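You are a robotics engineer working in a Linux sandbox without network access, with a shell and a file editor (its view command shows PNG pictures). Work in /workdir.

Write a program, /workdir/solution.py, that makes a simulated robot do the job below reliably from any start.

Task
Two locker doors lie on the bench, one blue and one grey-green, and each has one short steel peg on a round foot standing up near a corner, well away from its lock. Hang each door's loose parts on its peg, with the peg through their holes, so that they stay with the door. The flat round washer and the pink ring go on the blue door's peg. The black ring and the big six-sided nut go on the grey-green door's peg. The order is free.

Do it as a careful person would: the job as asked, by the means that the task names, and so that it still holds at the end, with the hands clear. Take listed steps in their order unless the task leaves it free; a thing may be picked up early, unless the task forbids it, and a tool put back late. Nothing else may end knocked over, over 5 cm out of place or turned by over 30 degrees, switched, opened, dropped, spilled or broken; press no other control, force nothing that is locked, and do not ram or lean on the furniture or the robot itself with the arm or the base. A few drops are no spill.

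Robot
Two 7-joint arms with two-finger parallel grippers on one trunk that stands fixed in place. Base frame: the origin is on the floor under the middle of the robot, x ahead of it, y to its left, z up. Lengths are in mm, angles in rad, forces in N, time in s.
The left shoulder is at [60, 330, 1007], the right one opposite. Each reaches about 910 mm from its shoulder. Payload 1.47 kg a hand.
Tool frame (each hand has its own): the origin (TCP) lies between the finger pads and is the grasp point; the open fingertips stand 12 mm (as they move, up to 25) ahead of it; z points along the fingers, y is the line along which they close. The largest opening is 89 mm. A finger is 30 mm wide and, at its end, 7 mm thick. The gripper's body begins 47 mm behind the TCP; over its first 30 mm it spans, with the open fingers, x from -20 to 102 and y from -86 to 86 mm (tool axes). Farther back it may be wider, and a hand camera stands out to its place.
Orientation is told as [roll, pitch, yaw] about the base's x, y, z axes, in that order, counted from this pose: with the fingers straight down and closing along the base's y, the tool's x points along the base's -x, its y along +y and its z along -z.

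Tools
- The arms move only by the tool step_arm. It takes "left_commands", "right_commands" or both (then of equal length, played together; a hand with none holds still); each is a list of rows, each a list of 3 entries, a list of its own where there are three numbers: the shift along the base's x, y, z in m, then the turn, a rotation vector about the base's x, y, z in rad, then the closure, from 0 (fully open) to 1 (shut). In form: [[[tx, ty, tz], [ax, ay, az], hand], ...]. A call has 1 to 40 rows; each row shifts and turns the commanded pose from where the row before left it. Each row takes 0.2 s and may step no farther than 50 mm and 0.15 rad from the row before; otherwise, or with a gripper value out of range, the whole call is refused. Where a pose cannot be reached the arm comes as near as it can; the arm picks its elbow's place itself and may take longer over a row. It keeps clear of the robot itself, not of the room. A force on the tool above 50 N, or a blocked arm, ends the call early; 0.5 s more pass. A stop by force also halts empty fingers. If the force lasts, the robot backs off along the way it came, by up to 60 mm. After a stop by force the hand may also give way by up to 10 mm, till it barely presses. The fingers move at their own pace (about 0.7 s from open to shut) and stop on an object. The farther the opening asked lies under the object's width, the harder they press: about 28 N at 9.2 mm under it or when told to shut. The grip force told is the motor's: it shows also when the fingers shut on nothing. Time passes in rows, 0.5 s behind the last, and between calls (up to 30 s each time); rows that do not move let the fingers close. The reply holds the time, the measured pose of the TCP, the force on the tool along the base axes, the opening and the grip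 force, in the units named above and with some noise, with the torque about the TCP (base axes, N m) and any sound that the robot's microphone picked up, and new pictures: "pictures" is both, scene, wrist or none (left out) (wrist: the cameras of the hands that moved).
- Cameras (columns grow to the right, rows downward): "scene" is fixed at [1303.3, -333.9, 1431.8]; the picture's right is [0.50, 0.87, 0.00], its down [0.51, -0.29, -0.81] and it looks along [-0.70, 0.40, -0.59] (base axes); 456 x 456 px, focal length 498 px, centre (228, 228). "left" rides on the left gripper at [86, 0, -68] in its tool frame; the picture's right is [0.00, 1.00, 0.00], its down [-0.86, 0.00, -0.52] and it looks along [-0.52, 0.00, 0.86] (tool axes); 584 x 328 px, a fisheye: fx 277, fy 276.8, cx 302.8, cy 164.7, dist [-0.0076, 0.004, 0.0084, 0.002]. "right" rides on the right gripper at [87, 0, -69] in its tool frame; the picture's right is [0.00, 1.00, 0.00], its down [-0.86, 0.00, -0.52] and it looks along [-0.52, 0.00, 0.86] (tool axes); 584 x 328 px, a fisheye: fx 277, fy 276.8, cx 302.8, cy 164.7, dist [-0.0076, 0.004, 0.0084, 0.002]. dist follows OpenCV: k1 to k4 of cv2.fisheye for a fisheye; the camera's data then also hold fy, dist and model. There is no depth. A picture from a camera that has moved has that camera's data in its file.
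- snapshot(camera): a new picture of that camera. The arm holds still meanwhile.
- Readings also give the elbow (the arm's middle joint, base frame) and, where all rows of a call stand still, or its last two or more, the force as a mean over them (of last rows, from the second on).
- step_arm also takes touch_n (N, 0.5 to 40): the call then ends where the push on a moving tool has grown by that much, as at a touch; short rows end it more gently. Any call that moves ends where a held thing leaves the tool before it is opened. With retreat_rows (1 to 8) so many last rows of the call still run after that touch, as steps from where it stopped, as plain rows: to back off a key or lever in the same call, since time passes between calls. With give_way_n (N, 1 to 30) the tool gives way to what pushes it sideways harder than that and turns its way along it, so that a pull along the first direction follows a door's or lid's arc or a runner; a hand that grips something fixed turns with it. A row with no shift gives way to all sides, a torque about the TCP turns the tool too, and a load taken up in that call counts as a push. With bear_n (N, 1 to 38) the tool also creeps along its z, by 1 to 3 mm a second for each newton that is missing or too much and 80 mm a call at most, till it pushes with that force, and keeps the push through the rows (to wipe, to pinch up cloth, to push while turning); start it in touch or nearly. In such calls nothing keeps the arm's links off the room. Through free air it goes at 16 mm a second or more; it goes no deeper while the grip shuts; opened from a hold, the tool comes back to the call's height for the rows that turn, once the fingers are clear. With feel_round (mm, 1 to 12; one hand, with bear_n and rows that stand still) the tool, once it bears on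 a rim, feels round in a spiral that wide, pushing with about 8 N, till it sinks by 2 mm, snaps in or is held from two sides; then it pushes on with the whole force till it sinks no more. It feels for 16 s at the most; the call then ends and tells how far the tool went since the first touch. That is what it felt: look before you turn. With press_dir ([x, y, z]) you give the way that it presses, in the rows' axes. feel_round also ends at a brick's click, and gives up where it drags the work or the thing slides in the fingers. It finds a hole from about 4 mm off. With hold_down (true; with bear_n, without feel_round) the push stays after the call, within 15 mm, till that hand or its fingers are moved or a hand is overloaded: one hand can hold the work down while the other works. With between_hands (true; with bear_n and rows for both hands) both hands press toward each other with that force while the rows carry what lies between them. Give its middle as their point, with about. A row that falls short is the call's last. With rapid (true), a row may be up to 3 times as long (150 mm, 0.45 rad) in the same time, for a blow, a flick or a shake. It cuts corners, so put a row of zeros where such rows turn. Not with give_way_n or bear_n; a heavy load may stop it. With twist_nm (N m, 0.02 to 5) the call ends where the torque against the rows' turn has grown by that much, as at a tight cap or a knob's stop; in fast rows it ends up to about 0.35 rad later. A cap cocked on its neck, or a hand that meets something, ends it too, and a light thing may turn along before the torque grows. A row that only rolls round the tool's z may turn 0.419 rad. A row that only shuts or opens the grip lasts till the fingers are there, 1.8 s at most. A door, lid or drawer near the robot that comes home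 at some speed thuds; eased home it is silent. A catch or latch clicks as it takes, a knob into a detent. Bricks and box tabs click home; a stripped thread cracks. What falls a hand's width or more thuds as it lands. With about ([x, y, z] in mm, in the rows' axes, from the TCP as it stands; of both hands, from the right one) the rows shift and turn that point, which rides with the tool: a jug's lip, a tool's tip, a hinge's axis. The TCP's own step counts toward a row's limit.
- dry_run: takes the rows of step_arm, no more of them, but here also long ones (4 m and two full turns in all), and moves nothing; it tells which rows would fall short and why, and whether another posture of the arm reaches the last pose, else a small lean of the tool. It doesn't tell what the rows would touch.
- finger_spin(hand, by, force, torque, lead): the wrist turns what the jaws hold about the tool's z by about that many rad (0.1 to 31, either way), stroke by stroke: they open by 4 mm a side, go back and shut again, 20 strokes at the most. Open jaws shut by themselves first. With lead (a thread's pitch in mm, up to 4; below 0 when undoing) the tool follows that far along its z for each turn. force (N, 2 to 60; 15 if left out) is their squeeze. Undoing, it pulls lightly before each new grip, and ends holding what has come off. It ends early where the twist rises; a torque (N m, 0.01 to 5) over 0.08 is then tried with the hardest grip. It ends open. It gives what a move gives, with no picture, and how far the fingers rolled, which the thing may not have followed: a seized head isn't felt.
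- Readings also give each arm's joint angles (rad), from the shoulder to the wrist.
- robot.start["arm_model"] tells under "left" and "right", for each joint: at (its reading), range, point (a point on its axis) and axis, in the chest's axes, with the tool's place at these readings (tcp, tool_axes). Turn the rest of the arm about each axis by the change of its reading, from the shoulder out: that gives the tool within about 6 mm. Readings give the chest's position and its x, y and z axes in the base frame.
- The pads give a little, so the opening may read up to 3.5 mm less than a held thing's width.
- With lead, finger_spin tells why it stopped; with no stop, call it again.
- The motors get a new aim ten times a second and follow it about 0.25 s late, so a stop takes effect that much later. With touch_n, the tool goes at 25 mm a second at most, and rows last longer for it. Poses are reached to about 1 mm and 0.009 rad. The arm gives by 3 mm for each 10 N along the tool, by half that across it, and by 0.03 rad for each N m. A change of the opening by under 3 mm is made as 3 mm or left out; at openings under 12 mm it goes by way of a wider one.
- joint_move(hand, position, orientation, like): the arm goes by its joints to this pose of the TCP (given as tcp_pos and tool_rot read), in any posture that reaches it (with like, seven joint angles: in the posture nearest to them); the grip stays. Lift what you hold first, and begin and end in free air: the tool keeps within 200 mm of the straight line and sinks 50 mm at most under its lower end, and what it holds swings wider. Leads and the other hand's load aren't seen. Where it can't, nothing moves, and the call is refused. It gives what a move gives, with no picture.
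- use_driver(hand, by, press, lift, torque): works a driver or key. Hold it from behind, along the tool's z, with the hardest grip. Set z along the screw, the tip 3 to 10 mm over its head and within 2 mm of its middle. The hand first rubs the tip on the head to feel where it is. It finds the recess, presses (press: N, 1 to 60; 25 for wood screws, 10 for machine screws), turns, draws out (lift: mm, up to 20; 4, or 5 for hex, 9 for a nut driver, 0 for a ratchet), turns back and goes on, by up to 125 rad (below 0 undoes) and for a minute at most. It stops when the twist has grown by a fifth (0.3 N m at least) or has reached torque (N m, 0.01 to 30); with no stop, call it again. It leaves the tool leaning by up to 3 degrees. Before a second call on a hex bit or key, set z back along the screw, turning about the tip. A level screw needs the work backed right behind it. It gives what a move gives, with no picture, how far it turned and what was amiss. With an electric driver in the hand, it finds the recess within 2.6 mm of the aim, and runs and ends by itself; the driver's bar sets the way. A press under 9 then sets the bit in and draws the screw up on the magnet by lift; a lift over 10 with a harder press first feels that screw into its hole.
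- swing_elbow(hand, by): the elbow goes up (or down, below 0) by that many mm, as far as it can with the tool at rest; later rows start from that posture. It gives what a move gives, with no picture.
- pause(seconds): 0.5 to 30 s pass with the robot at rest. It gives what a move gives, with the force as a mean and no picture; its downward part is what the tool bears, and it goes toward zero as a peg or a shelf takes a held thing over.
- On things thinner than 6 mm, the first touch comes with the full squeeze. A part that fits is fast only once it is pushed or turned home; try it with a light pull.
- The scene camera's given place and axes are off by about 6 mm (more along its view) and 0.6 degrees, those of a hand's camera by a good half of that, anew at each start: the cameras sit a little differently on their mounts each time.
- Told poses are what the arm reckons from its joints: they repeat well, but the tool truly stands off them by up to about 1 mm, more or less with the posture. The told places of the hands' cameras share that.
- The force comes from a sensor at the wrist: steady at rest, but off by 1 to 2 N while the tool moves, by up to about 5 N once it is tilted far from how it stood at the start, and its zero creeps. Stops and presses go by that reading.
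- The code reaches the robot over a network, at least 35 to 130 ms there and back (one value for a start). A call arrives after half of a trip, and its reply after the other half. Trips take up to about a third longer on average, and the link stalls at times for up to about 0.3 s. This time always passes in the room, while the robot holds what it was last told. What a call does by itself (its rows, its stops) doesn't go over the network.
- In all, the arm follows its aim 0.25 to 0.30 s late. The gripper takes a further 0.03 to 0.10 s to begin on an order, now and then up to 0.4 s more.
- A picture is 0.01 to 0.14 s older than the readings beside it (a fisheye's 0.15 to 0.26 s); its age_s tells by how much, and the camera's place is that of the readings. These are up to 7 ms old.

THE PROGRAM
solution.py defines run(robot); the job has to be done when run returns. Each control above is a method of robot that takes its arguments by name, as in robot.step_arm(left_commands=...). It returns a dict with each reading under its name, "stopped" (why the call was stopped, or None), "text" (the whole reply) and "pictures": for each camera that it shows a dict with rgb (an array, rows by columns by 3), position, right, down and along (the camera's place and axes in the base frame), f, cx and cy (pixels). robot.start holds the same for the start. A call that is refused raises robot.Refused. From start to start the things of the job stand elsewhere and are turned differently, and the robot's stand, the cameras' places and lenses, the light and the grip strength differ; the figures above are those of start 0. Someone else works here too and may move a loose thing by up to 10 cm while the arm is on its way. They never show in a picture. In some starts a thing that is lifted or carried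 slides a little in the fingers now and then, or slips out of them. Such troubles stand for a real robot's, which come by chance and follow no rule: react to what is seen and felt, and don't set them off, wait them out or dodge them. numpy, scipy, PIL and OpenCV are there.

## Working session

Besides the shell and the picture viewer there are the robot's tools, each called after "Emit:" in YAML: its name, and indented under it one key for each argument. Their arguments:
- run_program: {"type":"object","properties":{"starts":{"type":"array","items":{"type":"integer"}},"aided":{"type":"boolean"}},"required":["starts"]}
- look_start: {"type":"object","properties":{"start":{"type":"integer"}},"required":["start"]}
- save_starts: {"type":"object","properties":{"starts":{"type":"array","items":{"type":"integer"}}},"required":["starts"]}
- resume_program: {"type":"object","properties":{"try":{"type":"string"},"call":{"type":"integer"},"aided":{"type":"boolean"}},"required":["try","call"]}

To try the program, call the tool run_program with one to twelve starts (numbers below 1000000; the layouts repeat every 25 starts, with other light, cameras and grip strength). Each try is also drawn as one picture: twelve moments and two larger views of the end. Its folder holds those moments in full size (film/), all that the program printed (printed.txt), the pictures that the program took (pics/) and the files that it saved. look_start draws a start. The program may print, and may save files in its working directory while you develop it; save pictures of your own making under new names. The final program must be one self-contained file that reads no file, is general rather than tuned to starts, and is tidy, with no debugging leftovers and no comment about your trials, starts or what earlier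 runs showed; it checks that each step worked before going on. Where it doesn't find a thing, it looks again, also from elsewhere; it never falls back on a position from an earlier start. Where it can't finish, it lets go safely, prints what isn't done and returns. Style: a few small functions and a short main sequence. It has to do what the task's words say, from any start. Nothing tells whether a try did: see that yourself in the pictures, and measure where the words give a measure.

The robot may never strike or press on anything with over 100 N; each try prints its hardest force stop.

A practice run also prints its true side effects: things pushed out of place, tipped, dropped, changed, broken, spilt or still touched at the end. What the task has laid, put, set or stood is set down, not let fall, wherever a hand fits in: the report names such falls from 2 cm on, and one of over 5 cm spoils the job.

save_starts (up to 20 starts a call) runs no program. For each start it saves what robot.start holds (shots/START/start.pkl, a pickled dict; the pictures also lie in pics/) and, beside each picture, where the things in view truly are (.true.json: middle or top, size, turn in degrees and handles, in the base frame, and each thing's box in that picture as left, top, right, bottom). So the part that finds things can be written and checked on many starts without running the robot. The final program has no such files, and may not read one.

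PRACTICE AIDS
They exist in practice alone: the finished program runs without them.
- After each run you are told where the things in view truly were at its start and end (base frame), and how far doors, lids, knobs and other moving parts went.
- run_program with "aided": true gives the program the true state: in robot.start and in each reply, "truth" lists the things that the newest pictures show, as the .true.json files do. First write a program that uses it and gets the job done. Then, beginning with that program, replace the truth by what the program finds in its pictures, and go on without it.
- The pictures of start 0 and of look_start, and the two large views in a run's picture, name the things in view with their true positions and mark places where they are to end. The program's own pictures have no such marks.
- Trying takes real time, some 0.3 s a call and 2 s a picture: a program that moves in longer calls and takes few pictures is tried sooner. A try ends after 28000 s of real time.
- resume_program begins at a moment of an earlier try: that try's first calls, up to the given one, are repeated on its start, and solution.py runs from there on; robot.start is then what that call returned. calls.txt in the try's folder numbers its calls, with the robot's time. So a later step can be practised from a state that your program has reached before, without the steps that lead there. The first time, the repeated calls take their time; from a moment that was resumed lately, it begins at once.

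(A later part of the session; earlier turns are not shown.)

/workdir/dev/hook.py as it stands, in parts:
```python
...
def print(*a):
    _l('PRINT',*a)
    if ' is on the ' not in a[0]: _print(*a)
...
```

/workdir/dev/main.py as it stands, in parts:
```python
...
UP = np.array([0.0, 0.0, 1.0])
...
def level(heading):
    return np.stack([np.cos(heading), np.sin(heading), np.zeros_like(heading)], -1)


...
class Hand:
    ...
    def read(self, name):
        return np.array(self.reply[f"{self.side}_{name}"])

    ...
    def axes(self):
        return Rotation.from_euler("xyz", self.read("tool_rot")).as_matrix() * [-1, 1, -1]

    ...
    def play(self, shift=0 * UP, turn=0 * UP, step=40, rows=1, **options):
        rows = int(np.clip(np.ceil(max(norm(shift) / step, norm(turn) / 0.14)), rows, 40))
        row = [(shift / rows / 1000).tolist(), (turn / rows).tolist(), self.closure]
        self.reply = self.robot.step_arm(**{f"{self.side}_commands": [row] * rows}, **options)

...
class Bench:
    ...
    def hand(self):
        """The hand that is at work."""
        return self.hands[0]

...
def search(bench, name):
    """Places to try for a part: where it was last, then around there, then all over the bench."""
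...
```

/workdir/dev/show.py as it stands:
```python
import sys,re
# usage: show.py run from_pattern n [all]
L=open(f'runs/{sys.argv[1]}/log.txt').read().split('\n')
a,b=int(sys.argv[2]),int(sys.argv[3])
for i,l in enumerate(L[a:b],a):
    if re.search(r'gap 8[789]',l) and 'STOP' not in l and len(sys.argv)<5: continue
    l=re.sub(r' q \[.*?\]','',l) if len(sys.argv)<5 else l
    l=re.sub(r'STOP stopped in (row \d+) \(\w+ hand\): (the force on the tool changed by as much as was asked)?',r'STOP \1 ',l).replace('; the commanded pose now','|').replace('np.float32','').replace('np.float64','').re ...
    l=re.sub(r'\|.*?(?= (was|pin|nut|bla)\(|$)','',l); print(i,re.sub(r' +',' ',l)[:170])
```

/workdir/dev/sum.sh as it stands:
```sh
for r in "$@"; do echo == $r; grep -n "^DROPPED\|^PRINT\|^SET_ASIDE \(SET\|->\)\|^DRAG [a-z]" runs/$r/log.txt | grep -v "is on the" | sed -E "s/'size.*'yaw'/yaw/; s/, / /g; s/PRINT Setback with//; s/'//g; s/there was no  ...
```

```bash
cd /workdir && bash dev/sum.sh 021_start50 | head -8; N=$(grep -n "HANG black" runs/021_start50/log.txt | head -1 | cut -d: -f1); python3 dev/show.py 021_start50 $((N-22)) $((N+125)) | cut -c1-165
```

```text
== 021_start50
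395: the black ring: it did not go onto the peg.
477: the nut: it was not found.
547: the nut: it was not found.
615: the nut: it was not found.
657: the black ring: it lay on something and may be held askew.
699: the black ring: it lay on something and may be held askew.
741: the black ring: it lay on something and may be held askew.
275  see 51 black ring 0.79 [849.3 -166.31 792.0] d [-0.5 -1.25 0.0] ERR [-0.7 -1.3 0.0] tilt 0
276  see 52 black ring 0.78 [849.05 -166.31 792.0] d [-0.75 -1.25 0.0] ERR [-1.0 -1.3 0.0] tilt 0
277  see 51 black ring 0.79 [849.15 -166.31 791.88] d [0.0 0.0 0.0] ERR [-0.9 -1.3 -0.1] tilt 0
278  see 52 black ring 0.78 [849.15 -166.56 791.88] d [0.0 -0.25 0.0] ERR [-0.9 -1.6 -0.1] tilt 0
279 INSPECT -> [849.26 -166.41 792.42]
280 PICK black ring grey-green
281 PLAN_GRASP [849.26 -166.41 792.42] [753.37 -326.03 795.21]
282 PLAN_GRASP -> [847.59 -166.76 809.81 0.2 0.45]
284  312.5 r tcp [847.2 -166.9 864.6] rot [-0.0 0.45 -2.94] gap 48.8 F [0.5 0.6 -0.3] 
285  320.7 r tcp [847.5 -167.0 807.2] rot [-0.0 0.45 -2.94] gap 48.8 F [0.6 0.5 0.5] STOP row 38 bla(850,-165,780 y-94 t0)
286  322.1 r tcp [847.5 -167.1 807.2] rot [-0.0 0.45 -2.94] gap 48.8 F [0.5 0.5 -0.1] PIC53 bla(850,-165,780 y-94 t0)
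287  322.9 r tcp [847.2 -166.9 808.3] rot [-0.0 0.45 -2.94] gap 48.8 F [0.3 0.4 0.0] bla(850,-165,780 y-94 t0)
288  324.1 r tcp [847.2 -166.9 808.4] rot [-0.0 0.45 -2.94] gap 39.3 F [0.3 0.1 0.1] bla(850,-166,780 y-95 t0)
289 LIFT
290  324.9 r tcp [847.2 -166.5 810.6] rot [-0.0 0.45 -2.94] gap 39.3 F [0.2 0.2 -0.3] bla(850,-166,782 y-95 t0)
291  328.1 r tcp [847.1 -166.5 860.5] rot [-0.0 0.45 -2.94] gap 39.3 F [0.7 0.1 -0.3] bla(850,-166,832 y-95 t0)
292  328.8 r tcp [847.1 -166.8 858.8] rot [-0.0 0.45 -2.94] gap 39.3 F [0.2 0.1 -0.2] bla(850,-166,830 y-95 t0)
293 LIFT -> False
294 PICK -> [-5.41 -0.04 15.6]
295 HANG black ring [-5.41 -0.04 15.6] grey-green
296  331.4 r tcp [694.4 -325.7 856.6] rot [-0.0 0.45 3.14] gap 39.3 F [0.3 0.2 -0.7] bla(697,-325,828 y-107 t0)
297  333.6 r tcp [693.4 -326.3 856.1] rot [-0.0 0.45 3.14] gap 39.3 F [0.2 0.3 -0.3] PIC54 bla(697,-326,828 y-107 t0)
298  see 54 black ring 0.6 [695.52 -326.98 839.69] d [0.25 -0.75 0.0] ERR [-1.5 -1.0 -0.3] tilt 0
299  see 54 nut 0.64 [754.12 -326.53 808.0] d [0.75 -0.5 0.0] ERR [-0.9 -0.5 0.0] tilt 0
300 WORK_AROUND_NUT black ring [-5.18 0.71 15.71]
301  335.2 r tcp [752.5 -325.4 856.4] rot [0.0 0.46 2.91] gap 39.3 F [0.4 -0.1 -0.3] bla(756,-326,828 y-120 t1)
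302  336.6 r tcp [752.4 -325.1 856.6] rot [0.0 0.46 2.91] gap 39.3 F [0.4 0.4 -0.5] PIC55 bla(756,-326,828 y-120 t1)
303  see 55 black ring 0.58 [754.49 -326.57 840.22] d [0.0 -0.25 0.0] ERR [-1.5 -0.6 0.2] tilt 1
304  338.1 r tcp [752.3 -340.1 853.4] rot [-0.26 0.39 2.8] gap 39.3 F [0.4 0.2 -0.4] bla(756,-335,819 y-121 t14)
305  341.8 r tcp [751.9 -339.7 834.5] rot [-0.26 0.39 2.8] gap 39.3 F [0.8 0.3 -0.3] STOP row 16 bla(755,-335,800 y-121 t14) nut(755,-326,795 y120 t0)
306  345.7 r tcp [751.7 -329.3 835.6] rot [-0.26 0.39 2.8] gap 35.6 F [0.5 -0.8 -0.1] STOP row 16 bla(755,-325,802 y-134 t13) nut(756,-323,795 y107 t0)
307  347.9 r tcp [751.8 -321.9 835.7] rot [0.0 0.46 2.91] gap 35.6 F [-2.9 -1.7 3.4] bla(756,-323,806 y-133 t4) nut(756,-323,795 y107 t3)
308  349.6 r tcp [752.0 -322.3 834.3] rot [0.0 0.46 2.91] gap 35.6 F [-6.4 -1.7 9.6] bla(756,-323,804 y-133 t4) nut(756,-323,795 y107 t0)
309 WORK_AROUND_NUT -> False
310  350.4 r tcp [752.0 -322.3 834.2] rot [0.0 0.46 2.91] gap 35.6 F [-3.7 -1.4 6.6] bla(756,-323,804 y-133 t4) nut(756,-323,795 y107 t0)
311  352.4 r tcp [751.7 -320.4 854.6] rot [0.0 0.46 2.91] gap 35.6 F [0.5 0.1 -0.8] bla(756,-321,824 y-133 t4) nut(756,-321,815 y107 t0)
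312  353.2 r tcp [751.9 -321.5 858.8] rot [0.0 0.46 2.91] gap 35.6 F [0.2 0.3 -0.7] bla(756,-322,829 y-133 t4) nut(756,-323,819 y107 t0)
313  354.4 r tcp [693.2 -326.1 855.6] rot [-0.0 0.45 -3.14] gap 35.6 F [0.5 0.3 -0.6] bla(697,-326,826 y-119 t4) nut(697,-326,816 y121 t0)
314  355.7 r tcp [693.5 -326.0 855.6] rot [-0.0 0.45 3.14] gap 35.6 F [0.5 0.4 -0.5] PIC56 bla(697,-326,826 y-119 t4) nut(698,-326,816 y121 t0)
315  see 56 black ring 0.54 [698.71 -326.41 841.28] d [3.0 0.25 0.0] ERR [1.7 -0.4 0.3] tilt 4
316  see 56 peg 0.89 [753.37 -326.03 795.0] d [-0.75 0.5 0.0] ERR [-0.6 -1.0 0.0] tilt 0
317 LOWER_ONTO_PEG black ring [-1.56 0.47 15.16] [753.37 -326.03 795.0]
318  357.1 r tcp [748.3 -326.7 853.2] rot [0.0 0.45 -3.13] gap 35.6 F [0.8 0.0 -0.5] bla(752,-327,824 y-119 t4) nut(752,-327,814 y121 t0)
319  358.5 r tcp [747.9 -326.2 853.2] rot [0.0 0.45 -3.13] gap 35.6 F [0.4 0.1 -0.6] PIC57 bla(752,-326,824 y-119 t4) nut(752,-326,814 y121 t0)
320  see 57 black ring 0.5 [752.05 -326.93 838.86] d [-1.0 -0.25 0.0] ERR [0.0 -0.9 -0.1] tilt 4
321  359.5 r tcp [750.0 -325.2 847.2] rot [0.0 0.45 -3.13] gap 35.6 F [0.4 0.6 -0.8] bla(753,-325,817 y-119 t4) nut(754,-325,808 y121 t0)
322  363.9 r tcp [749.8 -325.7 833.6] rot [0.0 0.46 -3.13] gap 35.6 F [0.2 0.2 0.6] STOP row 19 bla(754,-326,804 y-119 t4) nut(754,-326,795 y121 t0)
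323  365.3 r tcp [749.9 -325.6 833.7] rot [0.0 0.45 -3.13] gap 35.6 F [0.4 0.9 -0.1] PIC58 bla(754,-325,804 y-119 t4) nut(754,-325,795 y121 t0)
324  see 58 black ring 0.51 [754.05 -326.06 819.36] d [0.0 0.25 0.0] ERR [0.0 -1.1 0.4] tilt 4
325 LOWER_ONTO_PEG -> False
326  366.1 r tcp [749.9 -325.8 835.5] rot [0.0 0.44 -3.13] gap 35.6 F [0.3 0.5 -1.0] bla(753,-326,806 y-119 t4) nut(754,-326,797 y121 t0)
327  367.9 r tcp [749.9 -324.6 859.4] rot [0.0 0.44 -3.13] gap 35.6 F [0.6 0.2 -0.8] bla(754,-325,830 y-119 t4) nut(754,-325,821 y121 t0)
328  368.7 r tcp [750.0 -326.2 859.3] rot [0.0 0.44 -3.13] gap 35.6 F [0.7 0.4 -0.5] bla(754,-326,830 y-119 t4) nut(754,-326,821 y121 t0)
329  369.8 r tcp [689.7 -325.5 854.3] rot [0.0 0.45 -3.13] gap 35.6 F [0.6 0.4 -0.4] bla(693,-326,824 y-119 t4) nut(694,-326,815 y121 t0)
330  371.2 r tcp [689.9 -325.6 854.1] rot [0.0 0.45 -3.13] gap 35.6 F [0.5 0.2 -0.4] PIC59 bla(694,-326,824 y-119 t4) nut(694,-326,815 y121 t1)
331  see 59 black ring 0.53 [694.07 -326.56 839.77] d [-1.0 -0.5 0.0] ERR [0.1 -0.6 0.8] tilt 4
332  see 59 peg 0.9 [753.37 -326.03 795.0] d [0.0 0.0 0.0] ERR [-0.6 -1.0 0.0] tilt 0
333 LOWER_ONTO_PEG black ring [-2.47 0.97 14.72] [753.37 -326.03 795.0]
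334  372.3 r tcp [749.2 -325.1 854.4] rot [-0.0 0.45 -3.14] gap 35.6 F [0.6 0.7 -0.3] bla(753,-325,825 y-119 t4) nut(753,-325,816 y121 t1)
335  373.7 r tcp [748.9 -324.9 854.5] rot [-0.0 0.45 -3.14] gap 35.6 F [0.6 0.4 -0.8] PIC60 bla(752,-325,825 y-119 t4) nut(753,-325,816 y121 t1)
336  see 60 black ring 0.48 [752.62 -325.53 840.18] d [-0.5 0.25 0.0] ERR [0.6 -0.5 0.2] tilt 4
337  374.7 r tcp [749.6 -326.0 846.1] rot [-0.0 0.45 -3.14] gap 35.6 F [0.5 0.3 -0.9] bla(753,-326,816 y-119 t4) nut(754,-326,807 y121 t1)
338  378.9 r tcp [750.4 -326.5 833.1] rot [-0.0 0.46 -3.14] gap 35.6 F [0.5 0.0 0.4] STOP row 18 bla(754,-326,803 y-119 t5) nut(755,-326,795 y121 t0)
339  380.3 r tcp [749.7 -325.7 833.3] rot [0.0 0.46 -3.14] gap 35.6 F [0.6 0.4 -0.4] PIC61 bla(754,-325,803 y-119 t4) nut(754,-326,795 y121 t0)
340  see 61 black ring 0.55 [754.72 -325.92 819.0] d [1.25 0.5 0.0] ERR [0.7 -0.9 -0.0] tilt 4
341 LOWER_ONTO_PEG -> False
342  381.1 r tcp [749.6 -325.7 835.2] rot [0.0 0.46 -3.14] gap 35.6 F [0.5 0.4 -0.5] bla(753,-326,805 y-119 t4) nut(754,-326,797 y121 t0)
343  383.1 r tcp [749.4 -325.4 859.5] rot [0.0 0.46 -3.14] gap 35.6 F [0.6 0.1 -0.7] bla(753,-325,829 y-119 t4) nut(754,-326,821 y121 t1)
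344  383.9 r tcp [749.3 -325.4 859.2] rot [0.0 0.46 -3.14] gap 35.6 F [0.6 0.2 -0.8] bla(753,-326,829 y-119 t4) nut(754,-326,821 y121 t1)
345  385.0 r tcp [691.3 -325.7 854.5] rot [-0.0 0.45 -3.14] gap 35.6 F [0.6 0.3 -0.7] bla(695,-325,825 y-119 t4) nut(695,-325,816 y121 t1)
346  386.4 r tcp [691.6 -325.8 854.3] rot [-0.0 0.45 -3.14] gap 35.6 F [0.8 0.2 -0.7] PIC62 bla(695,-325,824 y-119 t4) nut(696,-325,816 y121 t1)
347  see 62 black ring 0.53 [695.76 -325.94 839.96] d [0.0 0.75 0.0] ERR [0.8 -0.9 -0.0] tilt 4
348  see 62 peg 0.89 [753.12 -325.78 795.0] d [-0.25 0.25 0.0] ERR [-0.9 -0.8 0.0] tilt 0
349 LOWER_ONTO_PEG black ring [-2.47 0.22 14.72] [753.12 -325.78 795.0]
350  387.5 r tcp [749.4 -326.1 855.0] rot [0.0 0.45 -3.14] gap 35.6 F [0.6 0.6 -0.5] bla(753,-326,825 y-119 t4) nut(753,-326,816 y121 t1)
351  388.9 r tcp [748.9 -325.5 854.3] rot [0.0 0.45 -3.14] gap 35.6 F [0.6 0.2 -0.9] PIC63 bla(753,-326,825 y-119 t4) nut(753,-326,816 y121 t1)
352  see 63 black ring 0.49 [753.59 -326.24 839.97] d [0.5 -0.5 0.0] ERR [0.6 -0.2 -0.0] tilt 4
353  389.9 r tcp [749.0 -325.6 845.8] rot [0.0 0.45 -3.14] gap 35.6 F [0.9 0.2 -0.7] bla(753,-325,816 y-119 t4) nut(753,-326,807 y121 t1)
354  394.2 r tcp [749.5 -325.3 832.9] rot [0.0 0.46 -3.14] gap 35.6 F [0.5 0.4 0.3] STOP row 19 bla(753,-325,803 y-119 t4) nut(754,-325,795 y121 t0)
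355  395.6 r tcp [749.6 -325.4 832.9] rot [0.0 0.45 -3.14] gap 35.6 F [0.3 0.4 -0.1] PIC64 bla(753,-325,803 y-119 t4) nut(754,-325,795 y121 t0)
356  see 64 black ring 0.53 [753.99 -326.12 818.55] d [-0.25 0.0 0.0] ERR [1.0 -1.1 0.6] tilt 4
357 LOWER_ONTO_PEG -> False
358  396.4 r tcp [749.4 -325.3 834.8] rot [0.0 0.45 -3.14] gap 35.6 F [0.6 0.0 -0.7] bla(753,-325,805 y-119 t4) nut(753,-325,797 y121 t0)
359  398.4 r tcp [749.2 -325.7 859.3] rot [0.0 0.45 -3.14] gap 35.6 F [0.3 0.3 -0.7] bla(753,-326,829 y-119 t4) nut(753,-326,821 y121 t1)
360  399.2 r tcp [749.1 -325.6 858.9] rot [0.0 0.45 -3.14] gap 35.6 F [0.4 0.1 -0.8] bla(753,-326,829 y-119 t4) nut(753,-326,821 y121 t1)
361  400.3 r tcp [691.5 -325.2 854.7] rot [0.0 0.45 -3.14] gap 35.6 F [0.3 0.1 -0.7] bla(695,-325,825 y-119 t4) nut(696,-325,816 y121 t1)
362  401.7 r tcp [691.6 -325.2 854.5] rot [0.0 0.45 -3.14] gap 35.6 F [0.3 0.1 -0.7] PIC65 bla(695,-325,825 y-119 t4) nut(696,-325,816 y121 t1)
363  see 65 black ring 0.54 [696.76 -325.67 840.16] d [1.0 -0.25 0.0] ERR [1.8 -0.7 0.2] tilt 4
364  see 65 peg 0.9 [753.12 -325.78 795.0] d [0.0 0.0 0.0] ERR [-0.9 -0.8 0.0] tilt 0
365 LOWER_ONTO_PEG black ring [-1.57 0.47 15.16] [753.12 -325.78 795.0]
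366  402.8 r tcp [748.1 -325.3 854.0] rot [-0.0 0.45 -3.13] gap 35.6 F [0.7 0.6 -0.4] bla(752,-325,824 y-119 t4) nut(752,-325,816 y121 t2)
367  404.2 r tcp [747.6 -325.5 854.0] rot [-0.0 0.45 -3.13] gap 35.6 F [0.9 0.3 -0.6] PIC66 bla(751,-325,824 y-119 t4) nut(752,-325,815 y121 t2)
368  see 66 black ring 0.46 [751.57 -325.63 839.68] d [-1.25 0.25 0.0] ERR [0.6 -0.6 0.7] tilt 4
369  405.4 r tcp [749.5 -325.7 846.4] rot [-0.0 0.45 -3.13] gap 35.6 F [0.4 0.4 -0.6] bla(753,-325,816 y-119 t4) nut(754,-325,808 y121 t2)
370  409.9 r tcp [749.9 -325.8 832.3] rot [-0.0 0.46 -3.14] gap 35.6 F [0.2 0.4 0.5] STOP row 20 bla(754,-326,802 y-119 t4) nut(754,-326,795 y121 t0)
371  411.3 r tcp [749.1 -326.4 832.6] rot [-0.0 0.46 -3.14] gap 35.6 F [0.4 0.3 0.2] PIC67 bla(753,-326,802 y-119 t4) nut(754,-326,795 y121 t1)
372  see 67 black ring 0.52 [754.17 -327.29 818.31] d [1.0 -0.75 0.0] ERR [1.2 -1.3 0.3] tilt 4
373 LOWER_ONTO_PEG -> False
374  412.1 r tcp [749.2 -326.5 833.9] rot [-0.0 0.46 -3.14] gap 35.6 F [0.4 0.3 -0.7] bla(753,-326,804 y-119 t4) nut(754,-326,796 y121 t1)
375  414.1 r tcp [749.0 -325.9 859.3] rot [0.0 0.46 -3.13] gap 35.6 F [0.5 0.5 -0.8] bla(753,-326,829 y-119 t4) nut(753,-326,822 y121 t1)
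376  414.9 r tcp [749.0 -326.0 858.9] rot [0.0 0.46 -3.13] gap 35.6 F [0.3 0.5 -0.6] bla(753,-326,829 y-119 t4) nut(753,-326,821 y121 t2)
377  415.9 r tcp [690.3 -326.4 854.9] rot [-0.01 0.45 -3.14] gap 35.6 F [0.6 0.3 -0.6] bla(694,-326,825 y-119 t4) nut(694,-326,817 y121 t1)
378  417.2 r tcp [690.5 -326.4 854.5] rot [-0.01 0.45 -3.14] gap 35.6 F [0.6 0.4 -0.6] PIC68 bla(694,-326,824 y-119 t4) nut(695,-326,816 y121 t2)
379  see 68 black ring 0.55 [694.67 -327.0 840.16] d [-1.0 -0.25 0.0] ERR [0.7 -1.0 0.2] tilt 4
380  see 68 peg 0.89 [753.12 -326.03 795.0] d [0.0 -0.25 0.0] ERR [-0.9 -1.0 0.0] tilt 0
381 LOWER_ONTO_PEG black ring [-2.47 0.71 14.72] [753.12 -326.03 795.0]
382  418.4 r tcp [748.5 -325.8 854.6] rot [0.0 0.45 -3.14] gap 35.6 F [0.5 0.3 -0.9] bla(752,-326,825 y-120 t4) nut(753,-326,816 y120 t2)
383  419.8 r tcp [748.6 -325.6 854.3] rot [0.0 0.45 -3.14] gap 35.6 F [0.4 0.4 -0.8] PIC69 bla(753,-325,824 y-120 t4) nut(753,-325,816 y120 t2)
384  see 69 black ring 0.47 [753.09 -326.86 839.99] d [0.25 -0.5 0.0] ERR [0.1 -1.9 -0.0] tilt 4
385  420.9 r tcp [749.6 -324.9 847.1] rot [0.0 0.45 -3.14] gap 35.6 F [0.4 0.3 -0.4] bla(753,-325,817 y-120 t4) nut(754,-325,809 y120 t3)
386  425.3 r tcp [749.2 -325.1 832.0] rot [0.0 0.46 -3.14] gap 35.6 F [0.3 0.0 -0.1] STOP row 19 bla(753,-325,802 y-120 t4) nut(753,-325,795 y120 t0)
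387  426.7 r tcp [749.1 -324.7 832.0] rot [0.0 0.45 -3.14] gap 35.6 F [0.4 0.5 0.0] PIC70 bla(753,-325,802 y-120 t3) nut(753,-325,795 y120 t0)
388  see 70 black ring 0.47 [753.49 -325.94 817.66] d [0.0 0.0 0.0] ERR [0.5 -0.9 0.7] tilt 3
389 LOWER_ONTO_PEG -> False
390  427.5 r tcp [748.9 -324.9 833.9] rot [0.0 0.45 -3.14] gap 35.6 F [0.6 0.3 -0.8] bla(753,-325,804 y-120 t3) nut(753,-325,797 y120 t1)
391  429.5 r tcp [749.3 -324.6 859.2] rot [0.0 0.45 3.14] gap 35.6 F [0.3 0.4 -0.9] bla(753,-324,830 y-120 t3) nut(753,-324,822 y120 t1)
392  430.3 r tcp [749.1 -324.6 858.8] rot [0.0 0.45 3.14] gap 35.6 F [0.3 0.4 -1.0] bla(753,-324,829 y-120 t3) nut(753,-324,822 y120 t1)
393 HANG SETBACK it did not go onto the peg
394 PRINT Setback with the black ring: it did not go onto the peg.
395 LET_GO
396  431.5 r tcp [749.1 -324.6 858.8] rot [0.0 0.45 -3.14] gap 35.6 F [0.2 0.4 -1.0] bla(753,-324,829 y-120 t3) nut(753,-324,821 y120 t2)
397  432.3 r tcp [749.1 -324.6 859.7] rot [0.0 0.45 -3.14] gap 35.6 F [0.2 0.4 -1.0] bla(753,-324,830 y-120 t3) nut(753,-324,822 y120 t2)
398 BARE_SPOT [749.1 -324.6 859.7]
399 BARE_SPOT -> [693.33 -199.0 828.0]
400  433.6 r tcp [695.8 -199.7 856.4] rot [0.0 0.45 -2.94] gap 35.6 F [0.4 -0.4 -1.0] bla(700,-199,826 y-108 t4) nut(700,-199,819 y132 t2)
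401  439.9 r tcp [695.6 -199.1 817.6] rot [0.0 0.45 -2.94] gap 35.6 F [0.3 0.8 -0.2] STOP row 28 bla(699,-198,788 y-108 t4) nut(700,-198,780 y132 t3)
402  440.8 r tcp [695.6 -199.2 817.6] rot [0.0 0.45 -2.94] gap 45.5 F [0.3 0.6 -0.4] bla(700,-198,788 y-108 t1) nut(700,-198,780 y132 t0)
403  442.0 r tcp [695.3 -198.6 858.8] rot [0.0 0.45 -2.94] gap 45.5 F [0.5 0.5 -0.5] 
404 LET_GO -> None
405  443.4 r tcp [695.4 -199.2 989.8] rot [0.0 0.45 -2.94] gap 45.5 F [0.8 0.6 -0.8] 
406  445.8 r tcp [450.2 -518.5 1019.3] rot [0.0 0.0 3.14] gap 45.5 F [0.8 0.2 -0.6] 
413 LIKELY_PLACES peg
414 LIKELY_PLACES -> [[754.0 -325.0 795.0] [700.0 -200.0 795.0] [516.0 -502.0 795.0] [567.0 -549.0 795.0]]
415 INSPECT nut [754.66 -326.45 807.82]
420  see 74 nut FAILED around [754.66 -326.45 807.82] [700.0 -198.0 786.0]
```

```bash
cd /workdir && bash dev/sum.sh 021_start53 | head -7; N=$(grep -n "HANG black" runs/021_start53/log.txt | head -1 | cut -d: -f1); python3 dev/show.py 021_start53 $((N-1)) $((N+75)) | cut -c1-165
```

```text
== 021_start53
128: the washer: the fingers did not get it.
345:SET_ASIDE SETBACK it did not come up with the fingers
347: the black ring: it did not come up with the fingers.
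382:DRAG black ring [941.63 -205.92 791.12]
389: the black ring: it had to be drawn nearer.
529:SET_ASIDE SETBACK no room
420 HANG black ring [-6.11 0.08 15.96] grey-green
421  475.6 r tcp [556.4 -407.5 855.7] rot [-0.0 0.6 2.99] gap 40.1 F [-1.3 0.3 -1.5] bla(560,-408,826 y154 t0)
422  477.1 r tcp [558.1 -406.7 856.9] rot [-0.0 0.6 2.99] gap 40.1 F [-0.1 0.3 -0.4] PIC72 bla(562,-407,828 y154 t1)
423  see 72 black ring 0.71 [562.31 -406.82 840.29] d [0.25 0.5 0.0] ERR [0.3 0.2 0.3] tilt 1
424  see 72 nut 0.77 [620.71 -417.02 808.0] d [1.25 0.0 0.0] ERR [-0.3 -0.0 0.0] tilt 0
425 WORK_AROUND_NUT black ring [-5.96 -0.45 16.05]
426  478.9 r tcp [617.5 -416.8 857.3] rot [0.0 0.6 2.66] gap 40.1 F [-0.2 0.0 0.0] bla(621,-419,828 y135 t0)
427  480.3 r tcp [617.3 -415.8 856.9] rot [0.0 0.6 2.66] gap 40.1 F [0.0 0.1 -0.4] PIC73 bla(621,-418,828 y135 t1)
428  see 73 black ring 0.73 [621.21 -417.9 840.3] d [0.0 -0.5 0.0] ERR [0.2 0.1 0.3] tilt 1
429  481.6 r tcp [614.3 -428.6 852.7] rot [-0.27 0.5 2.51] gap 40.1 F [0.1 0.0 -0.3] bla(619,-425,818 y135 t14)
430  485.0 r tcp [614.2 -429.4 835.3] rot [-0.27 0.5 2.51] gap 40.1 F [-0.1 0.2 0.1] STOP row 14 bla(619,-426,801 y135 t14) nut(621,-417,795 y171 t0)
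431  488.2 r tcp [615.4 -421.8 836.9] rot [-0.26 0.51 2.51] gap 40.1 F [-0.1 -1.0 -0.1] STOP row 13 bla(620,-418,802 y135 t14) nut(621,-415,795 y172 t0)
432  490.4 r tcp [617.2 -413.7 836.8] rot [-0.0 0.61 2.65] gap 40.1 F [-0.6 -1.7 5.4] bla(621,-416,808 y135 t0) nut(621,-415,795 y173 t0)
433  492.3 r tcp [617.1 -413.1 836.7] rot [-0.0 0.6 2.65] gap 39.6 F [-0.3 0.4 0.8] STOP row 6 bla(621,-415,808 y136 t0) nut(622,-415,795 y174 t0)
434 WORK_AROUND_NUT -> False
435  493.1 r tcp [617.2 -412.3 837.9] rot [0.0 0.6 2.65] gap 39.6 F [-0.3 0.4 -0.5] bla(620,-414,809 y136 t1) nut(622,-415,795 y174 t0)
436  494.9 r tcp [616.9 -412.8 859.4] rot [0.0 0.6 2.66] gap 39.6 F [-0.1 0.4 -0.4] bla(620,-415,831 y136 t1)
437  495.8 r tcp [616.9 -412.8 859.3] rot [0.0 0.6 2.65] gap 39.6 F [-0.2 0.3 -0.5] bla(620,-415,831 y136 t1)
438  497.1 r tcp [558.7 -409.1 857.2] rot [0.0 0.6 2.99] gap 39.6 F [0.1 0.1 -0.3] bla(562,-410,828 y155 t1)
439  498.6 r tcp [558.6 -408.7 856.9] rot [0.0 0.6 2.99] gap 39.6 F [-0.2 0.1 -0.3] PIC74 bla(562,-409,828 y155 t1)
440  see 74 black ring 0.72 [562.28 -408.89 840.19] d [-0.5 0.0 0.0] ERR [0.3 0.1 -0.8] tilt 1
441  see 74 nut 0.75 [621.71 -414.77 808.0] d [1.0 2.25 0.0] ERR [-0.3 0.2 0.0] tilt 0
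442 WORK_AROUND_NUT black ring [-6.43 -0.37 15.86]
443  500.6 r tcp [617.9 -415.7 857.3] rot [-0.01 0.6 -3.01] gap 39.6 F [-0.2 0.7 -0.4] bla(622,-415,828 y172 t1)
444  502.0 r tcp [617.2 -415.5 857.0] rot [-0.0 0.6 -3.01] gap 39.6 F [-0.5 0.3 -0.7] PIC75 bla(621,-415,828 y172 t1)
445  see 75 black ring 0.72 [621.24 -414.6 840.28] d [0.5 0.0 0.0] ERR [0.2 0.4 -0.7] tilt 1
446  503.3 r tcp [616.3 -429.8 853.0] rot [-0.3 0.64 3.09] gap 39.6 F [-0.4 0.4 -0.6] bla(621,-424,821 y172 t14)
447  507.1 r tcp [616.6 -429.7 834.9] rot [-0.3 0.64 3.09] gap 39.6 F [0.0 0.0 0.2] STOP row 16 bla(621,-424,803 y172 t14) nut(622,-415,795 y174 t0)
448  510.3 r tcp [617.4 -422.6 835.6] rot [-0.3 0.64 3.09] gap 39.6 F [-0.5 -0.6 -0.4] STOP row 13 bla(622,-417,804 y171 t14) nut(622,-415,795 y171 t0)
449  512.5 r tcp [618.4 -415.1 836.6] rot [0.0 0.6 -3.02] gap 39.6 F [-0.9 -1.6 4.6] bla(622,-414,808 y171 t0) nut(622,-415,795 y172 t0)
450  514.3 r tcp [619.6 -414.5 835.5] rot [0.0 0.61 -3.01] gap 39.6 F [-1.1 -1.2 10.8] bla(623,-414,804 y173 t7) nut(622,-415,795 y173 t2)
451 WORK_AROUND_NUT -> False
452  515.1 r tcp [619.7 -414.2 835.4] rot [0.0 0.61 -3.01] gap 39.1 F [-0.3 -1.4 8.5] bla(623,-414,803 y173 t8) nut(622,-415,795 y173 t2)
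453  517.2 r tcp [617.9 -413.7 852.6] rot [-0.01 0.6 -3.02] gap 39.1 F [-0.2 0.3 -0.7] bla(621,-413,821 y173 t8) nut(620,-413,808 y173 t11)
454  518.2 r tcp [619.9 -414.2 860.6] rot [-0.0 0.6 -3.02] gap 39.1 F [0.0 0.0 -0.8] bla(623,-414,829 y173 t8) nut(623,-413,812 y170 t23)
455  519.3 r tcp [558.2 -408.9 856.4] rot [0.0 0.6 3.0] gap 39.1 F [0.6 0.2 0.3] bla(562,-409,825 y158 t8) nut(562,-409,807 y155 t23)
456  520.8 r tcp [558.2 -408.7 855.0] rot [0.0 0.6 3.0] gap 39.1 F [-0.2 0.2 -0.8] PIC76 bla(562,-409,823 y158 t8) nut(562,-408,806 y155 t23)
457  see 76 black ring 0.68 [562.14 -408.68 839.47] d [0.25 0.25 0.0] ERR [0.1 0.3 -3.5] tilt 8
458  see 76 peg 0.91 [619.96 -416.77 795.0] d [-1.75 -2.0 0.0] ERR [-0.0 0.2 0.0] tilt 0
459 LOWER_ONTO_PEG black ring [-5.58 -0.65 15.0] [619.96 -416.77 795.0]
460  522.2 r tcp [616.9 -415.9 855.8] rot [-0.0 0.6 2.99] gap 39.1 F [0.1 0.5 -0.6] bla(620,-416,824 y157 t8) nut(621,-415,806 y154 t24)
461  523.6 r tcp [616.4 -416.6 855.7] rot [-0.0 0.6 2.99] gap 39.1 F [-0.3 0.3 -0.8] PIC77 bla(620,-417,824 y157 t8) nut(620,-416,806 y154 t24)
462  see 77 black ring 0.72 [620.28 -416.52 840.16] d [0.0 0.0 0.0] ERR [0.3 0.5 -3.8] tilt 8
463  524.7 r tcp [615.7 -416.4 847.9] rot [-0.0 0.6 2.99] gap 39.1 F [-0.3 0.2 -0.7] bla(619,-417,816 y157 t8) nut(619,-416,799 y155 t20)
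464  528.6 r tcp [617.2 -417.6 834.4] rot [-0.0 0.6 2.98] gap 36.7 F [0.1 -0.2 0.7] STOP row 17 bla(622,-418,803 y168 t11) nut(620,-419,794 y167 t5)
465  530.0 r tcp [616.2 -416.7 834.7] rot [0.0 0.6 2.98] gap 36.5 F [0.4 -0.1 2.0] PIC78 bla(621,-418,803 y168 t11) nut(619,-419,794 y168 t5)
466  see 78 black ring 0.63 [620.79 -417.21 819.15] d [0.75 -0.5 0.0] ERR [-0.2 0.8 -5.9] tilt 11
467 LOWER_ONTO_PEG -> False
468  531.1 r tcp [615.8 -416.6 835.1] rot [0.0 0.59 2.98] gap 36.5 F [-0.2 0.3 -0.9] bla(621,-417,803 y168 t11) nut(618,-418,795 y168 t5)
469  533.1 r tcp [616.6 -416.2 859.8] rot [0.0 0.59 2.98] gap 36.5 F [-0.3 -0.1 -1.0] bla(621,-417,828 y168 t11) nut(619,-418,819 y168 t8)
470  533.9 r tcp [616.0 -417.0 859.7] rot [0.0 0.59 2.98] gap 36.5 F [-0.2 0.4 -0.8] bla(621,-418,828 y168 t11) nut(619,-418,819 y168 t9)
471  534.9 r tcp [556.9 -408.5 853.3] rot [-0.0 0.6 2.99] gap 36.5 F [-1.2 0.0 -2.8] bla(562,-409,822 y169 t11) nut(560,-410,812 y168 t11)
472  536.3 r tcp [558.0 -408.3 855.0] rot [-0.0 0.6 2.99] gap 36.5 F [-0.2 0.4 -0.1] PIC79 bla(563,-409,823 y169 t10)
473  see 79 black ring 0.58 [562.46 -409.45 839.48] d [0.5 -1.25 0.0] ERR [-0.5 -0.5 -5.5] tilt 10
474  see 79 peg 0.9 [618.21 -417.52 795.0] d [-1.75 -0.75 0.0] ERR [-1.8 -0.5 0.0] tilt 0
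475 LOWER_ONTO_PEG black ring [-5.01 0.51 15.39] [618.21 -417.52 795.0]
476  537.6 r tcp [614.3 -416.6 856.6] rot [-0.0 0.6 2.99] gap 36.5 F [-0.4 0.5 -0.6] bla(619,-417,825 y169 t10)
477  539.0 r tcp [614.1 -416.6 856.4] rot [-0.0 0.6 2.99] gap 36.5 F [-0.3 0.2 -0.7] PIC80 bla(619,-417,825 y169 t10)
478  see 80 black ring 0.65 [619.31 -417.77 840.88] d [0.75 0.0 0.0] ERR [0.3 -0.8 -5.1] tilt 10
479  540.0 r tcp [612.9 -415.8 847.5] rot [-0.0 0.6 2.99] gap 36.5 F [-0.1 0.1 -0.8] bla(618,-417,816 y169 t10)
480  545.1 r tcp [614.0 -416.4 822.5] rot [-0.0 0.62 2.98] gap 36.0 F [-3.2 1.1 11.4] bla(620,-417,794 y170 t5)
481  546.5 r tcp [614.3 -416.5 822.4] rot [-0.0 0.62 2.98] gap 35.5 F [-2.5 0.9 10.9] PIC81 bla(620,-417,794 y170 t4)
482  see 81 black ring 0.61 [619.73 -417.93 806.95] d [0.0 -0.25 0.0] ERR [-0.3 -0.9 -3.0] tilt 4
483 LOWER_ONTO_PEG -> True
484  548.0 r tcp [614.3 -416.6 822.4] rot [-0.0 0.62 2.98] gap 48.7 F [-0.3 0.5 -0.5] bla(620,-417,795 y170 t0)
485  549.2 r tcp [613.1 -416.3 850.9] rot [0.0 0.6 2.99] gap 48.7 F [-0.2 0.6 -0.6] 
486 HANG -> None
487 INSPECT nut [620.53 -416.71 807.49]
492  see 82 nut FAILED around [620.53 -416.71 807.49] [572.0 -396.0 789.0]
493 INSPECT SETBACK the nut is not where it was expected
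```

```bash
cd /workdir && python3 -c "import mujoco" 2>&1 | tail -1; cat > dev/nest.py <<'E'
import re,glob,sys,numpy as np
for f in sorted(sum([glob.glob(f'runs/{p}*/log.txt') for p in sys.argv[1:]],[])):
    L=open(f).read().split('\n')
    for i,l in enumerate(L):
        if l.startswith('WORK_AROUND_NUT black'):
            rows=[]
            for l2 in L[i+1:i+20]:
                if l2.startswith('WORK_AROUND_NUT'): res=l2[16:30]; break
                m=re.match(r'\s+([\d.]+) ([lr]) tcp (\[.*?\]) rot (\[.*?\]) gap ([\d.]+) F (\[.*?\])',l2)
                b=re.search(r'bla\((-?\d+),(-?\d+),(\d+) y(-?\d+) t(\d+)',l2); n=re.search(r'nut\((-?\d+),(-?\d+),(\d+) y(-?\d+) t(\d+)',l2)
                if m and b and n: rows.append((eval(m[3]),eval(m[4]),float(m[5]),eval(m[6]),[int(x) for x in b.groups()],[int(x) for x in n.groups()]))
            if len(rows)<3: continue
            rows=[r for r in rows if r[4][2]<812]
            dy=lambda r:(r[4][3]-r[5][3]+30)%60-30
            print(f[5:-8].replace('start',''),l[27:],'tilt',rows[-1][1][1] if rows else '','gap',rows[0][2] if rows else '',rows[-1][2] if rows else '','|',' '.join(f"{r[4][2]-800}/t{r[4][4]}/d{dy(r)}/F{r[3][2]:.0f}" for r in rows),res)
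E
python3 dev/nest.py 01 02 | cut -c1-190
```

```text
014_26 [-9.89, 0.33, 16.54] tilt 0.46 gap 35.6 35.6 | 4/t12/d0/F0 4/t11/d0/F0 6/t0/d0/F2 5/t0/d1/F3 4/t0/d0/F3 -5/t0/d0/F13 -> True
014_28 [-5.94, 1.91, 19.36] tilt 1.16 gap 40.3 39.3 | 3/t11/d21/F1 3/t11/d22/F1 8/t0/d21/F5 8/t0/d21/F9 8/t0/d21/F9 8/t0/d22/F23 -> True
014_28 [-2.23, 1.68, 9.4] tilt 0.31 gap 39.5 35.1 | 2/t12/d29/F0 3/t12/d27/F1 8/t0/d26/F5 8/t0/d26/F8 8/t0/d27/F9 8/t1/d-21/F2 -> True
014_28 [-2.85, 1.87, 8.02] tilt 0.3 gap 35.6 35.6 | 4/t11/d-1/F0 5/t11/d1/F0 6/t0/d0/F3 4/t0/d0/F3 4/t0/d0/F2 -5/t0/d0/F19 -> True
014_29 [-8.18, 0.34, 17.25] tilt 0.45 gap 35.9 35.9 | 2/t11/d1/F1 3/t11/d1/F1 6/t0/d0/F2 5/t0/d0/F3 4/t0/d0/F2 -5/t0/d0/F17 -> True
014_32 [-4.65, 1.6, 17.5] tilt 0.3 gap 38.9 35.6 | 3/t11/d-24/F0 4/t11/d-22/F0 8/t0/d-22/F6 8/t0/d-22/F9 8/t0/d-21/F9 7/t1/d-15/F4 -> False
014_32 [-4.45, 1.09, 17.56] tilt 0.31 gap 35.6 35.6 | 2/t12/d0/F1 3/t12/d0/F1 7/t1/d0/F4 5/t1/d0/F5 4/t1/d0/F4 -5/t1/d0/F20 -> True
015_35 [-3.87, -1.4, 15.94] tilt 0.3 gap 35.5 35.5 | 2/t12/d-1/F1 3/t12/d-1/F0 7/t1/d0/F2 5/t1/d0/F4 4/t1/d0/F4 -5/t0/d0/F14 -> True
015_36 [-5.16, -0.08, 16.62] tilt 0.51 gap 35.6 35.6 | 5/t11/d-5/F2 5/t11/d-1/F1 7/t2/d0/F3 7/t2/d0/F8 -> False
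015_36 [-5.6, -0.09, 16.38] tilt 0.51 gap 35.6 35.6 | 10/t1/d-1/F1 10/t1/d-1/F1 8/t11/d-1/F1 4/t11/d-1/F2 5/t11/d-1/F2 7/t1/d0/F4 7/t1/d0/F8 -> False
015_36 [-3.88, 0.74, 17.33] tilt 0.5 gap 35.6 35.6 | 10/t1/d-12/F1 10/t0/d-12/F1 8/t11/d-12/F1 5/t11/d-12/F2 6/t11/d-9/F4 9/t1/d-9/F5 9/t0/d-9/F2 -> False
015_36 [-4.11, 0.98, 17.2] tilt 0.5 gap 35.6 35.6 | 10/t1/d15/F1 10/t1/d15/F1 8/t12/d14/F1 4/t12/d13/F2 4/t11/d5/F1 8/t1/d4/F3 8/t0/d4/F2 -> False
015_36 [-3.87, 0.49, 17.33] tilt 0.51 gap 35.6 35.6 | 10/t0/d11/F1 10/t0/d11/F1 8/t11/d10/F1 3/t11/d10/F2 4/t11/d8/F2 8/t0/d8/F6 8/t0/d8/F10 -> False
015_36 [-4.11, 0.98, 17.2] tilt 0.51 gap 35.6 35.6 | 10/t0/d-11/F1 10/t0/d-11/F1 7/t11/d-12/F1 5/t11/d-13/F2 6/t11/d-13/F4 9/t0/d-12/F4 9/t1/d-12/F8 -> False
015_36 [-5.93, 0.27, 15.84] tilt 0.51 gap 35.6 35.6 | 2/t12/d-2/F1 3/t11/d0/F1 7/t0/d0/F2 5/t1/d0/F4 4/t1/d0/F4 -5/t0/d0/F13 -> True
015_37 [-3.08, 0.3, 15.35] tilt 0.31 gap 40.0 39.6 | 4/t12/d-1/F0 4/t12/d0/F-0 6/t0/d0/F2 5/t0/d0/F3 3/t0/d0/F2 -5/t1/d0/F15 -> True
015_39 [-3.63, -1.38, 15.08] tilt 0.31 gap 35.6 35.6 | 2/t12/d-16/F1 3/t12/d-19/F1 8/t1/d-17/F3 8/t1/d-17/F7 -> False
015_39 [-2.93, -2.15, 15.29] tilt 0.31 gap 35.6 35.6 | 2/t12/d0/F1 3/t12/d-1/F1 6/t1/d0/F4 5/t1/d0/F5 5/t1/d0/F4 -3/t1/d0/F14 -> True
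015_40 [-4.15, -0.41, 15.12] tilt 0.31 gap 40.9 40.9 | 2/t11/d2/F1 3/t11/d0/F1 6/t0/d0/F2 4/t0/d0/F4 4/t0/d0/F3 -5/t0/d0/F2 -> True
015_41 [-5.81, 0.18, 16.53] tilt 0.61 gap 35.9 35.9 | 3/t10/d-1/F1 3/t10/d0/F-0 6/t1/d0/F2 5/t1/d0/F6 -> False
016_36 [-3.81, 0.7, 15.02] tilt 0.31 gap 40.0 35.6 | 1/t166/d3/F1 2/t166/d1/F0 7/t179/d0/F3 3/t180/d0/F5 2/t180/d0/F3 -5/t180/d0/F10 -> True
016_41 [-3.8, 0.98, 15.23] tilt 0.31 gap 40.0 39.6 | 0/t166/d26/F1 2/t166/d24/F0 8/t180/d23/F5 8/t180/d23/F11 -> False
016_41 [-4.87, 0.83, 14.41] tilt 0.3 gap 35.5 35.5 | 2/t165/d1/F1 3/t166/d0/F0 8/t179/d0/F6 8/t179/d0/F0 -> False
016_41 [-2.24, 1.2, 11.98] tilt 0.3 gap 35.5 35.5 | 2/t165/d-12/F1 3/t165/d-17/F1 8/t179/d-17/F4 8/t179/d-17/F1 -> False
016_41 [-2.33, 1.2, 12.26] tilt 0.31 gap 35.5 35.5 | 2/t166/d11/F1 3/t166/d3/F1 8/t179/d1/F5 8/t179/d0/F14 -> False
016_41 [-2.0, 1.18, 12.06] tilt 0.31 gap 35.5 35.5 | 3/t166/d12/F0 4/t166/d0/F0 6/t179/d0/F3 4/t179/d0/F8 3/t179/d0/F6 -5/t179/d0/F15 -> True
016_42 [-3.33, 0.8, 15.17] tilt 0.31 gap 39.7 35.6 | 1/t14/d-1/F1 1/t14/d0/F0 6/t2/d0/F3 4/t2/d0/F9 4/t2/d0/F8 -5/t0/d0/F12 -> True
018_25 [-4.31, -0.27, 14.87] tilt 0.3 gap 40.7 39.6 | 1/t15/d4/F-0 2/t15/d0/F-1 7/t0/d0/F1 3/t0/d0/F2 2/t0/d0/F2 -5/t0/d0/F10 -> True
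018_27 [-4.67, 1.07, 15.08] tilt 0.31 gap 35.6 35.6 | 0/t165/d-3/F1 1/t166/d-1/F1 6/t179/d0/F3 3/t180/d0/F6 2/t179/d0/F6 -5/t180/d0/F17 -> True
018_33 [-4.61, 1.11, 15.2] tilt 0.3 gap 40.9 40.9 | 2/t15/d0/F1 3/t15/d0/F0 6/t1/d0/F2 2/t1/d0/F7 1/t1/d0/F6 -5/t0/d0/F17 -> True
019_55 [-4.2, 0.82, 15.43] tilt 0.31 gap 40.5 40.0 | 1/t14/d2/F0 2/t14/d1/F-0 7/t0/d0/F2 2/t0/d0/F3 0/t0/d0/F2 -5/t0/d0/F13 -> True
020_52 [-2.73, -0.45, 18.84] tilt 0.66 gap 36.0 35.6 | 1/t13/d-1/F-0 2/t13/d1/F-1 6/t2/d0/F0 4/t2/d0/F7 4/t1/d0/F6 -5/t1/d0/F14 -> True
020_53 [-3.86, -0.54, 19.72] tilt 0.86 gap 35.5 35.5 | 2/t15/d-1/F0 3/t15/d0/F0 6/t1/d0/F2 3/t1/d0/F7 3/t1/d0/F6 -2/t1/d0/F0 -> True
020_56 [-1.23, 0.54, 16.14] tilt 0.3 gap 35.7 35.7 | 3/t14/d-2/F1 4/t14/d0/F0 6/t0/d0/F1 1/t0/d0/F5 1/t0/d0/F4 -5/t0/d0/F15 -> True
020_57 [-7.45, -0.61, 14.74] tilt 0.31 gap 35.6 35.6 | 0/t15/d-1/F1 2/t15/d0/F2 6/t1/d0/F1 3/t1/d0/F8 3/t1/d0/F6 -5/t1/d0/F16 -> True
020_59 [-4.1, 0.12, 15.14] tilt 0.3 gap 38.7 38.4 | 0/t14/d-1/F1 2/t14/d0/F0 7/t0/d0/F2 2/t0/d0/F4 1/t0/d0/F3 -5/t0/d0/F13 -> True
020_63 [-6.06, -0.39, 15.17] tilt 0.36 gap 35.6 35.6 | 0/t15/d-1/F0 1/t14/d1/F-0 7/t0/d0/F2 2/t0/d0/F3 1/t0/d0/F3 -5/t0/d0/F16 -> True
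020_69 [-5.58, 1.01, 17.54] tilt 0.81 gap 35.5 35.5 | 0/t15/d2/F1 1/t15/d1/F1 6/t1/d0/F3 4/t1/d0/F8 3/t1/d0/F8 -5/t1/d0/F16 -> True
021_10 [-5.42, -0.33, 15.72] tilt 0.45 gap 40.8 40.8 | 1/t15/d11/F1 3/t15/d5/F0 8/t0/d2/F4 8/t0/d1/F2 -> False
021_10 [-5.76, -0.04, 15.32] tilt 0.46 gap 40.8 40.8 | 0/t14/d2/F0 1/t14/d-1/F0 6/t0/d0/F2 2/t0/d0/F5 1/t0/d0/F3 -5/t0/d0/F1 -> True
021_11 [-6.24, 1.15, 15.89] tilt 0.51 gap 35.5 35.5 | 1/t14/d-1/F2 2/t14/d-1/F1 6/t1/d0/F4 3/t1/d0/F7 2/t0/d0/F6 -5/t0/d0/F17 -> True
021_12 [-5.98, -0.88, 14.46] tilt 0.3 gap 35.6 35.6 | 3/t13/d-1/F1 4/t13/d0/F0 6/t1/d0/F2 3/t1/d0/F8 2/t1/d0/F5 -5/t1/d0/F16 -> True
021_14 [-4.68, 0.46, 15.61] tilt 0.4 gap 40.9 40.9 | 2/t14/d8/F0 3/t14/d1/F0 6/t0/d0/F1 2/t0/d0/F5 1/t0/d0/F3 -5/t0/d0/F1 -> True
021_50 [-5.18, 0.71, 15.71] tilt 0.46 gap 39.3 35.6 | 0/t14/d-1/F-0 2/t13/d-1/F-0 6/t4/d0/F3 4/t4/d0/F10 -> False
021_53 [-5.96, -0.45, 16.05] tilt 0.6 gap 40.1 39.6 | 1/t14/d24/F0 2/t14/d23/F-0 8/t0/d22/F5 8/t0/d22/F1 -> False
021_53 [-6.43, -0.37, 15.86] tilt 0.61 gap 39.6 39.6 | 3/t14/d-2/F0 4/t14/d0/F-0 8/t0/d-1/F5 4/t7/d0/F11 -> False
```

```bash
cd /workdir && grep -E " (347.9|349.6) s" runs/021_start50/calls.txt; grep -E " (490.4|512.5|514.3) s" runs/021_start53/calls.txt; cat > dev/exp1.py <<'E'

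def st(h,tag):
    T={t['name']:t for t in h.reply.get('truth') or []}
    s=' '.join(f"{n[:3]}({T[n]['centre'][0]:.0f},{T[n]['centre'][1]:.0f},{T[n]['foot_top_z'][0]:.0f} y{T[n]['yaw']:.0f} t{T[n]['tilt']})" for n in ('black handle ring','big nut') if n in T)
    print(tag,round(h.reply['time_s'],1),h.tcp,h.read('finger_gap'),h.read('ft_force'),s,(h.reply['stopped'] or '')[:40])

def wobble(hand, about, force, lean=0.08):
    leans = np.minimum(np.minimum(np.arange(25), np.arange(25)[::-1]) / 4, 1)[:, None] * lean * level(np.arange(25) * np.pi / 4)
    rows = [[[0, 0, 0], turn.tolist(), hand.closure] for turn in np.diff(leans, axis=0)]
    hand.reply = hand.robot.step_arm(**{f"{hand.side}_commands": rows}, bear_n=force, press_dir=[0, 0, -1], about=about.tolist(), pictures="wrist")

def run(robot):
    h=Hand(robot,'right'); h.closure=1.0
    h.play(pictures='wrist'); st(h,'start')
    held=np.array([-5.5,0,16])
    for force in (5,5,12):
        wobble(h,h.axes@held-8*UP,force); st(h,f'wob{force}')
    print(h.reply['text'][:300])
E
cat dev/main.py dev/exp1.py > solution.py
```

```text
178 347.9 s step_arm
179 349.6 s step_arm
248 490.4 s step_arm
260 512.5 s step_arm
261 514.3 s step_arm
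```

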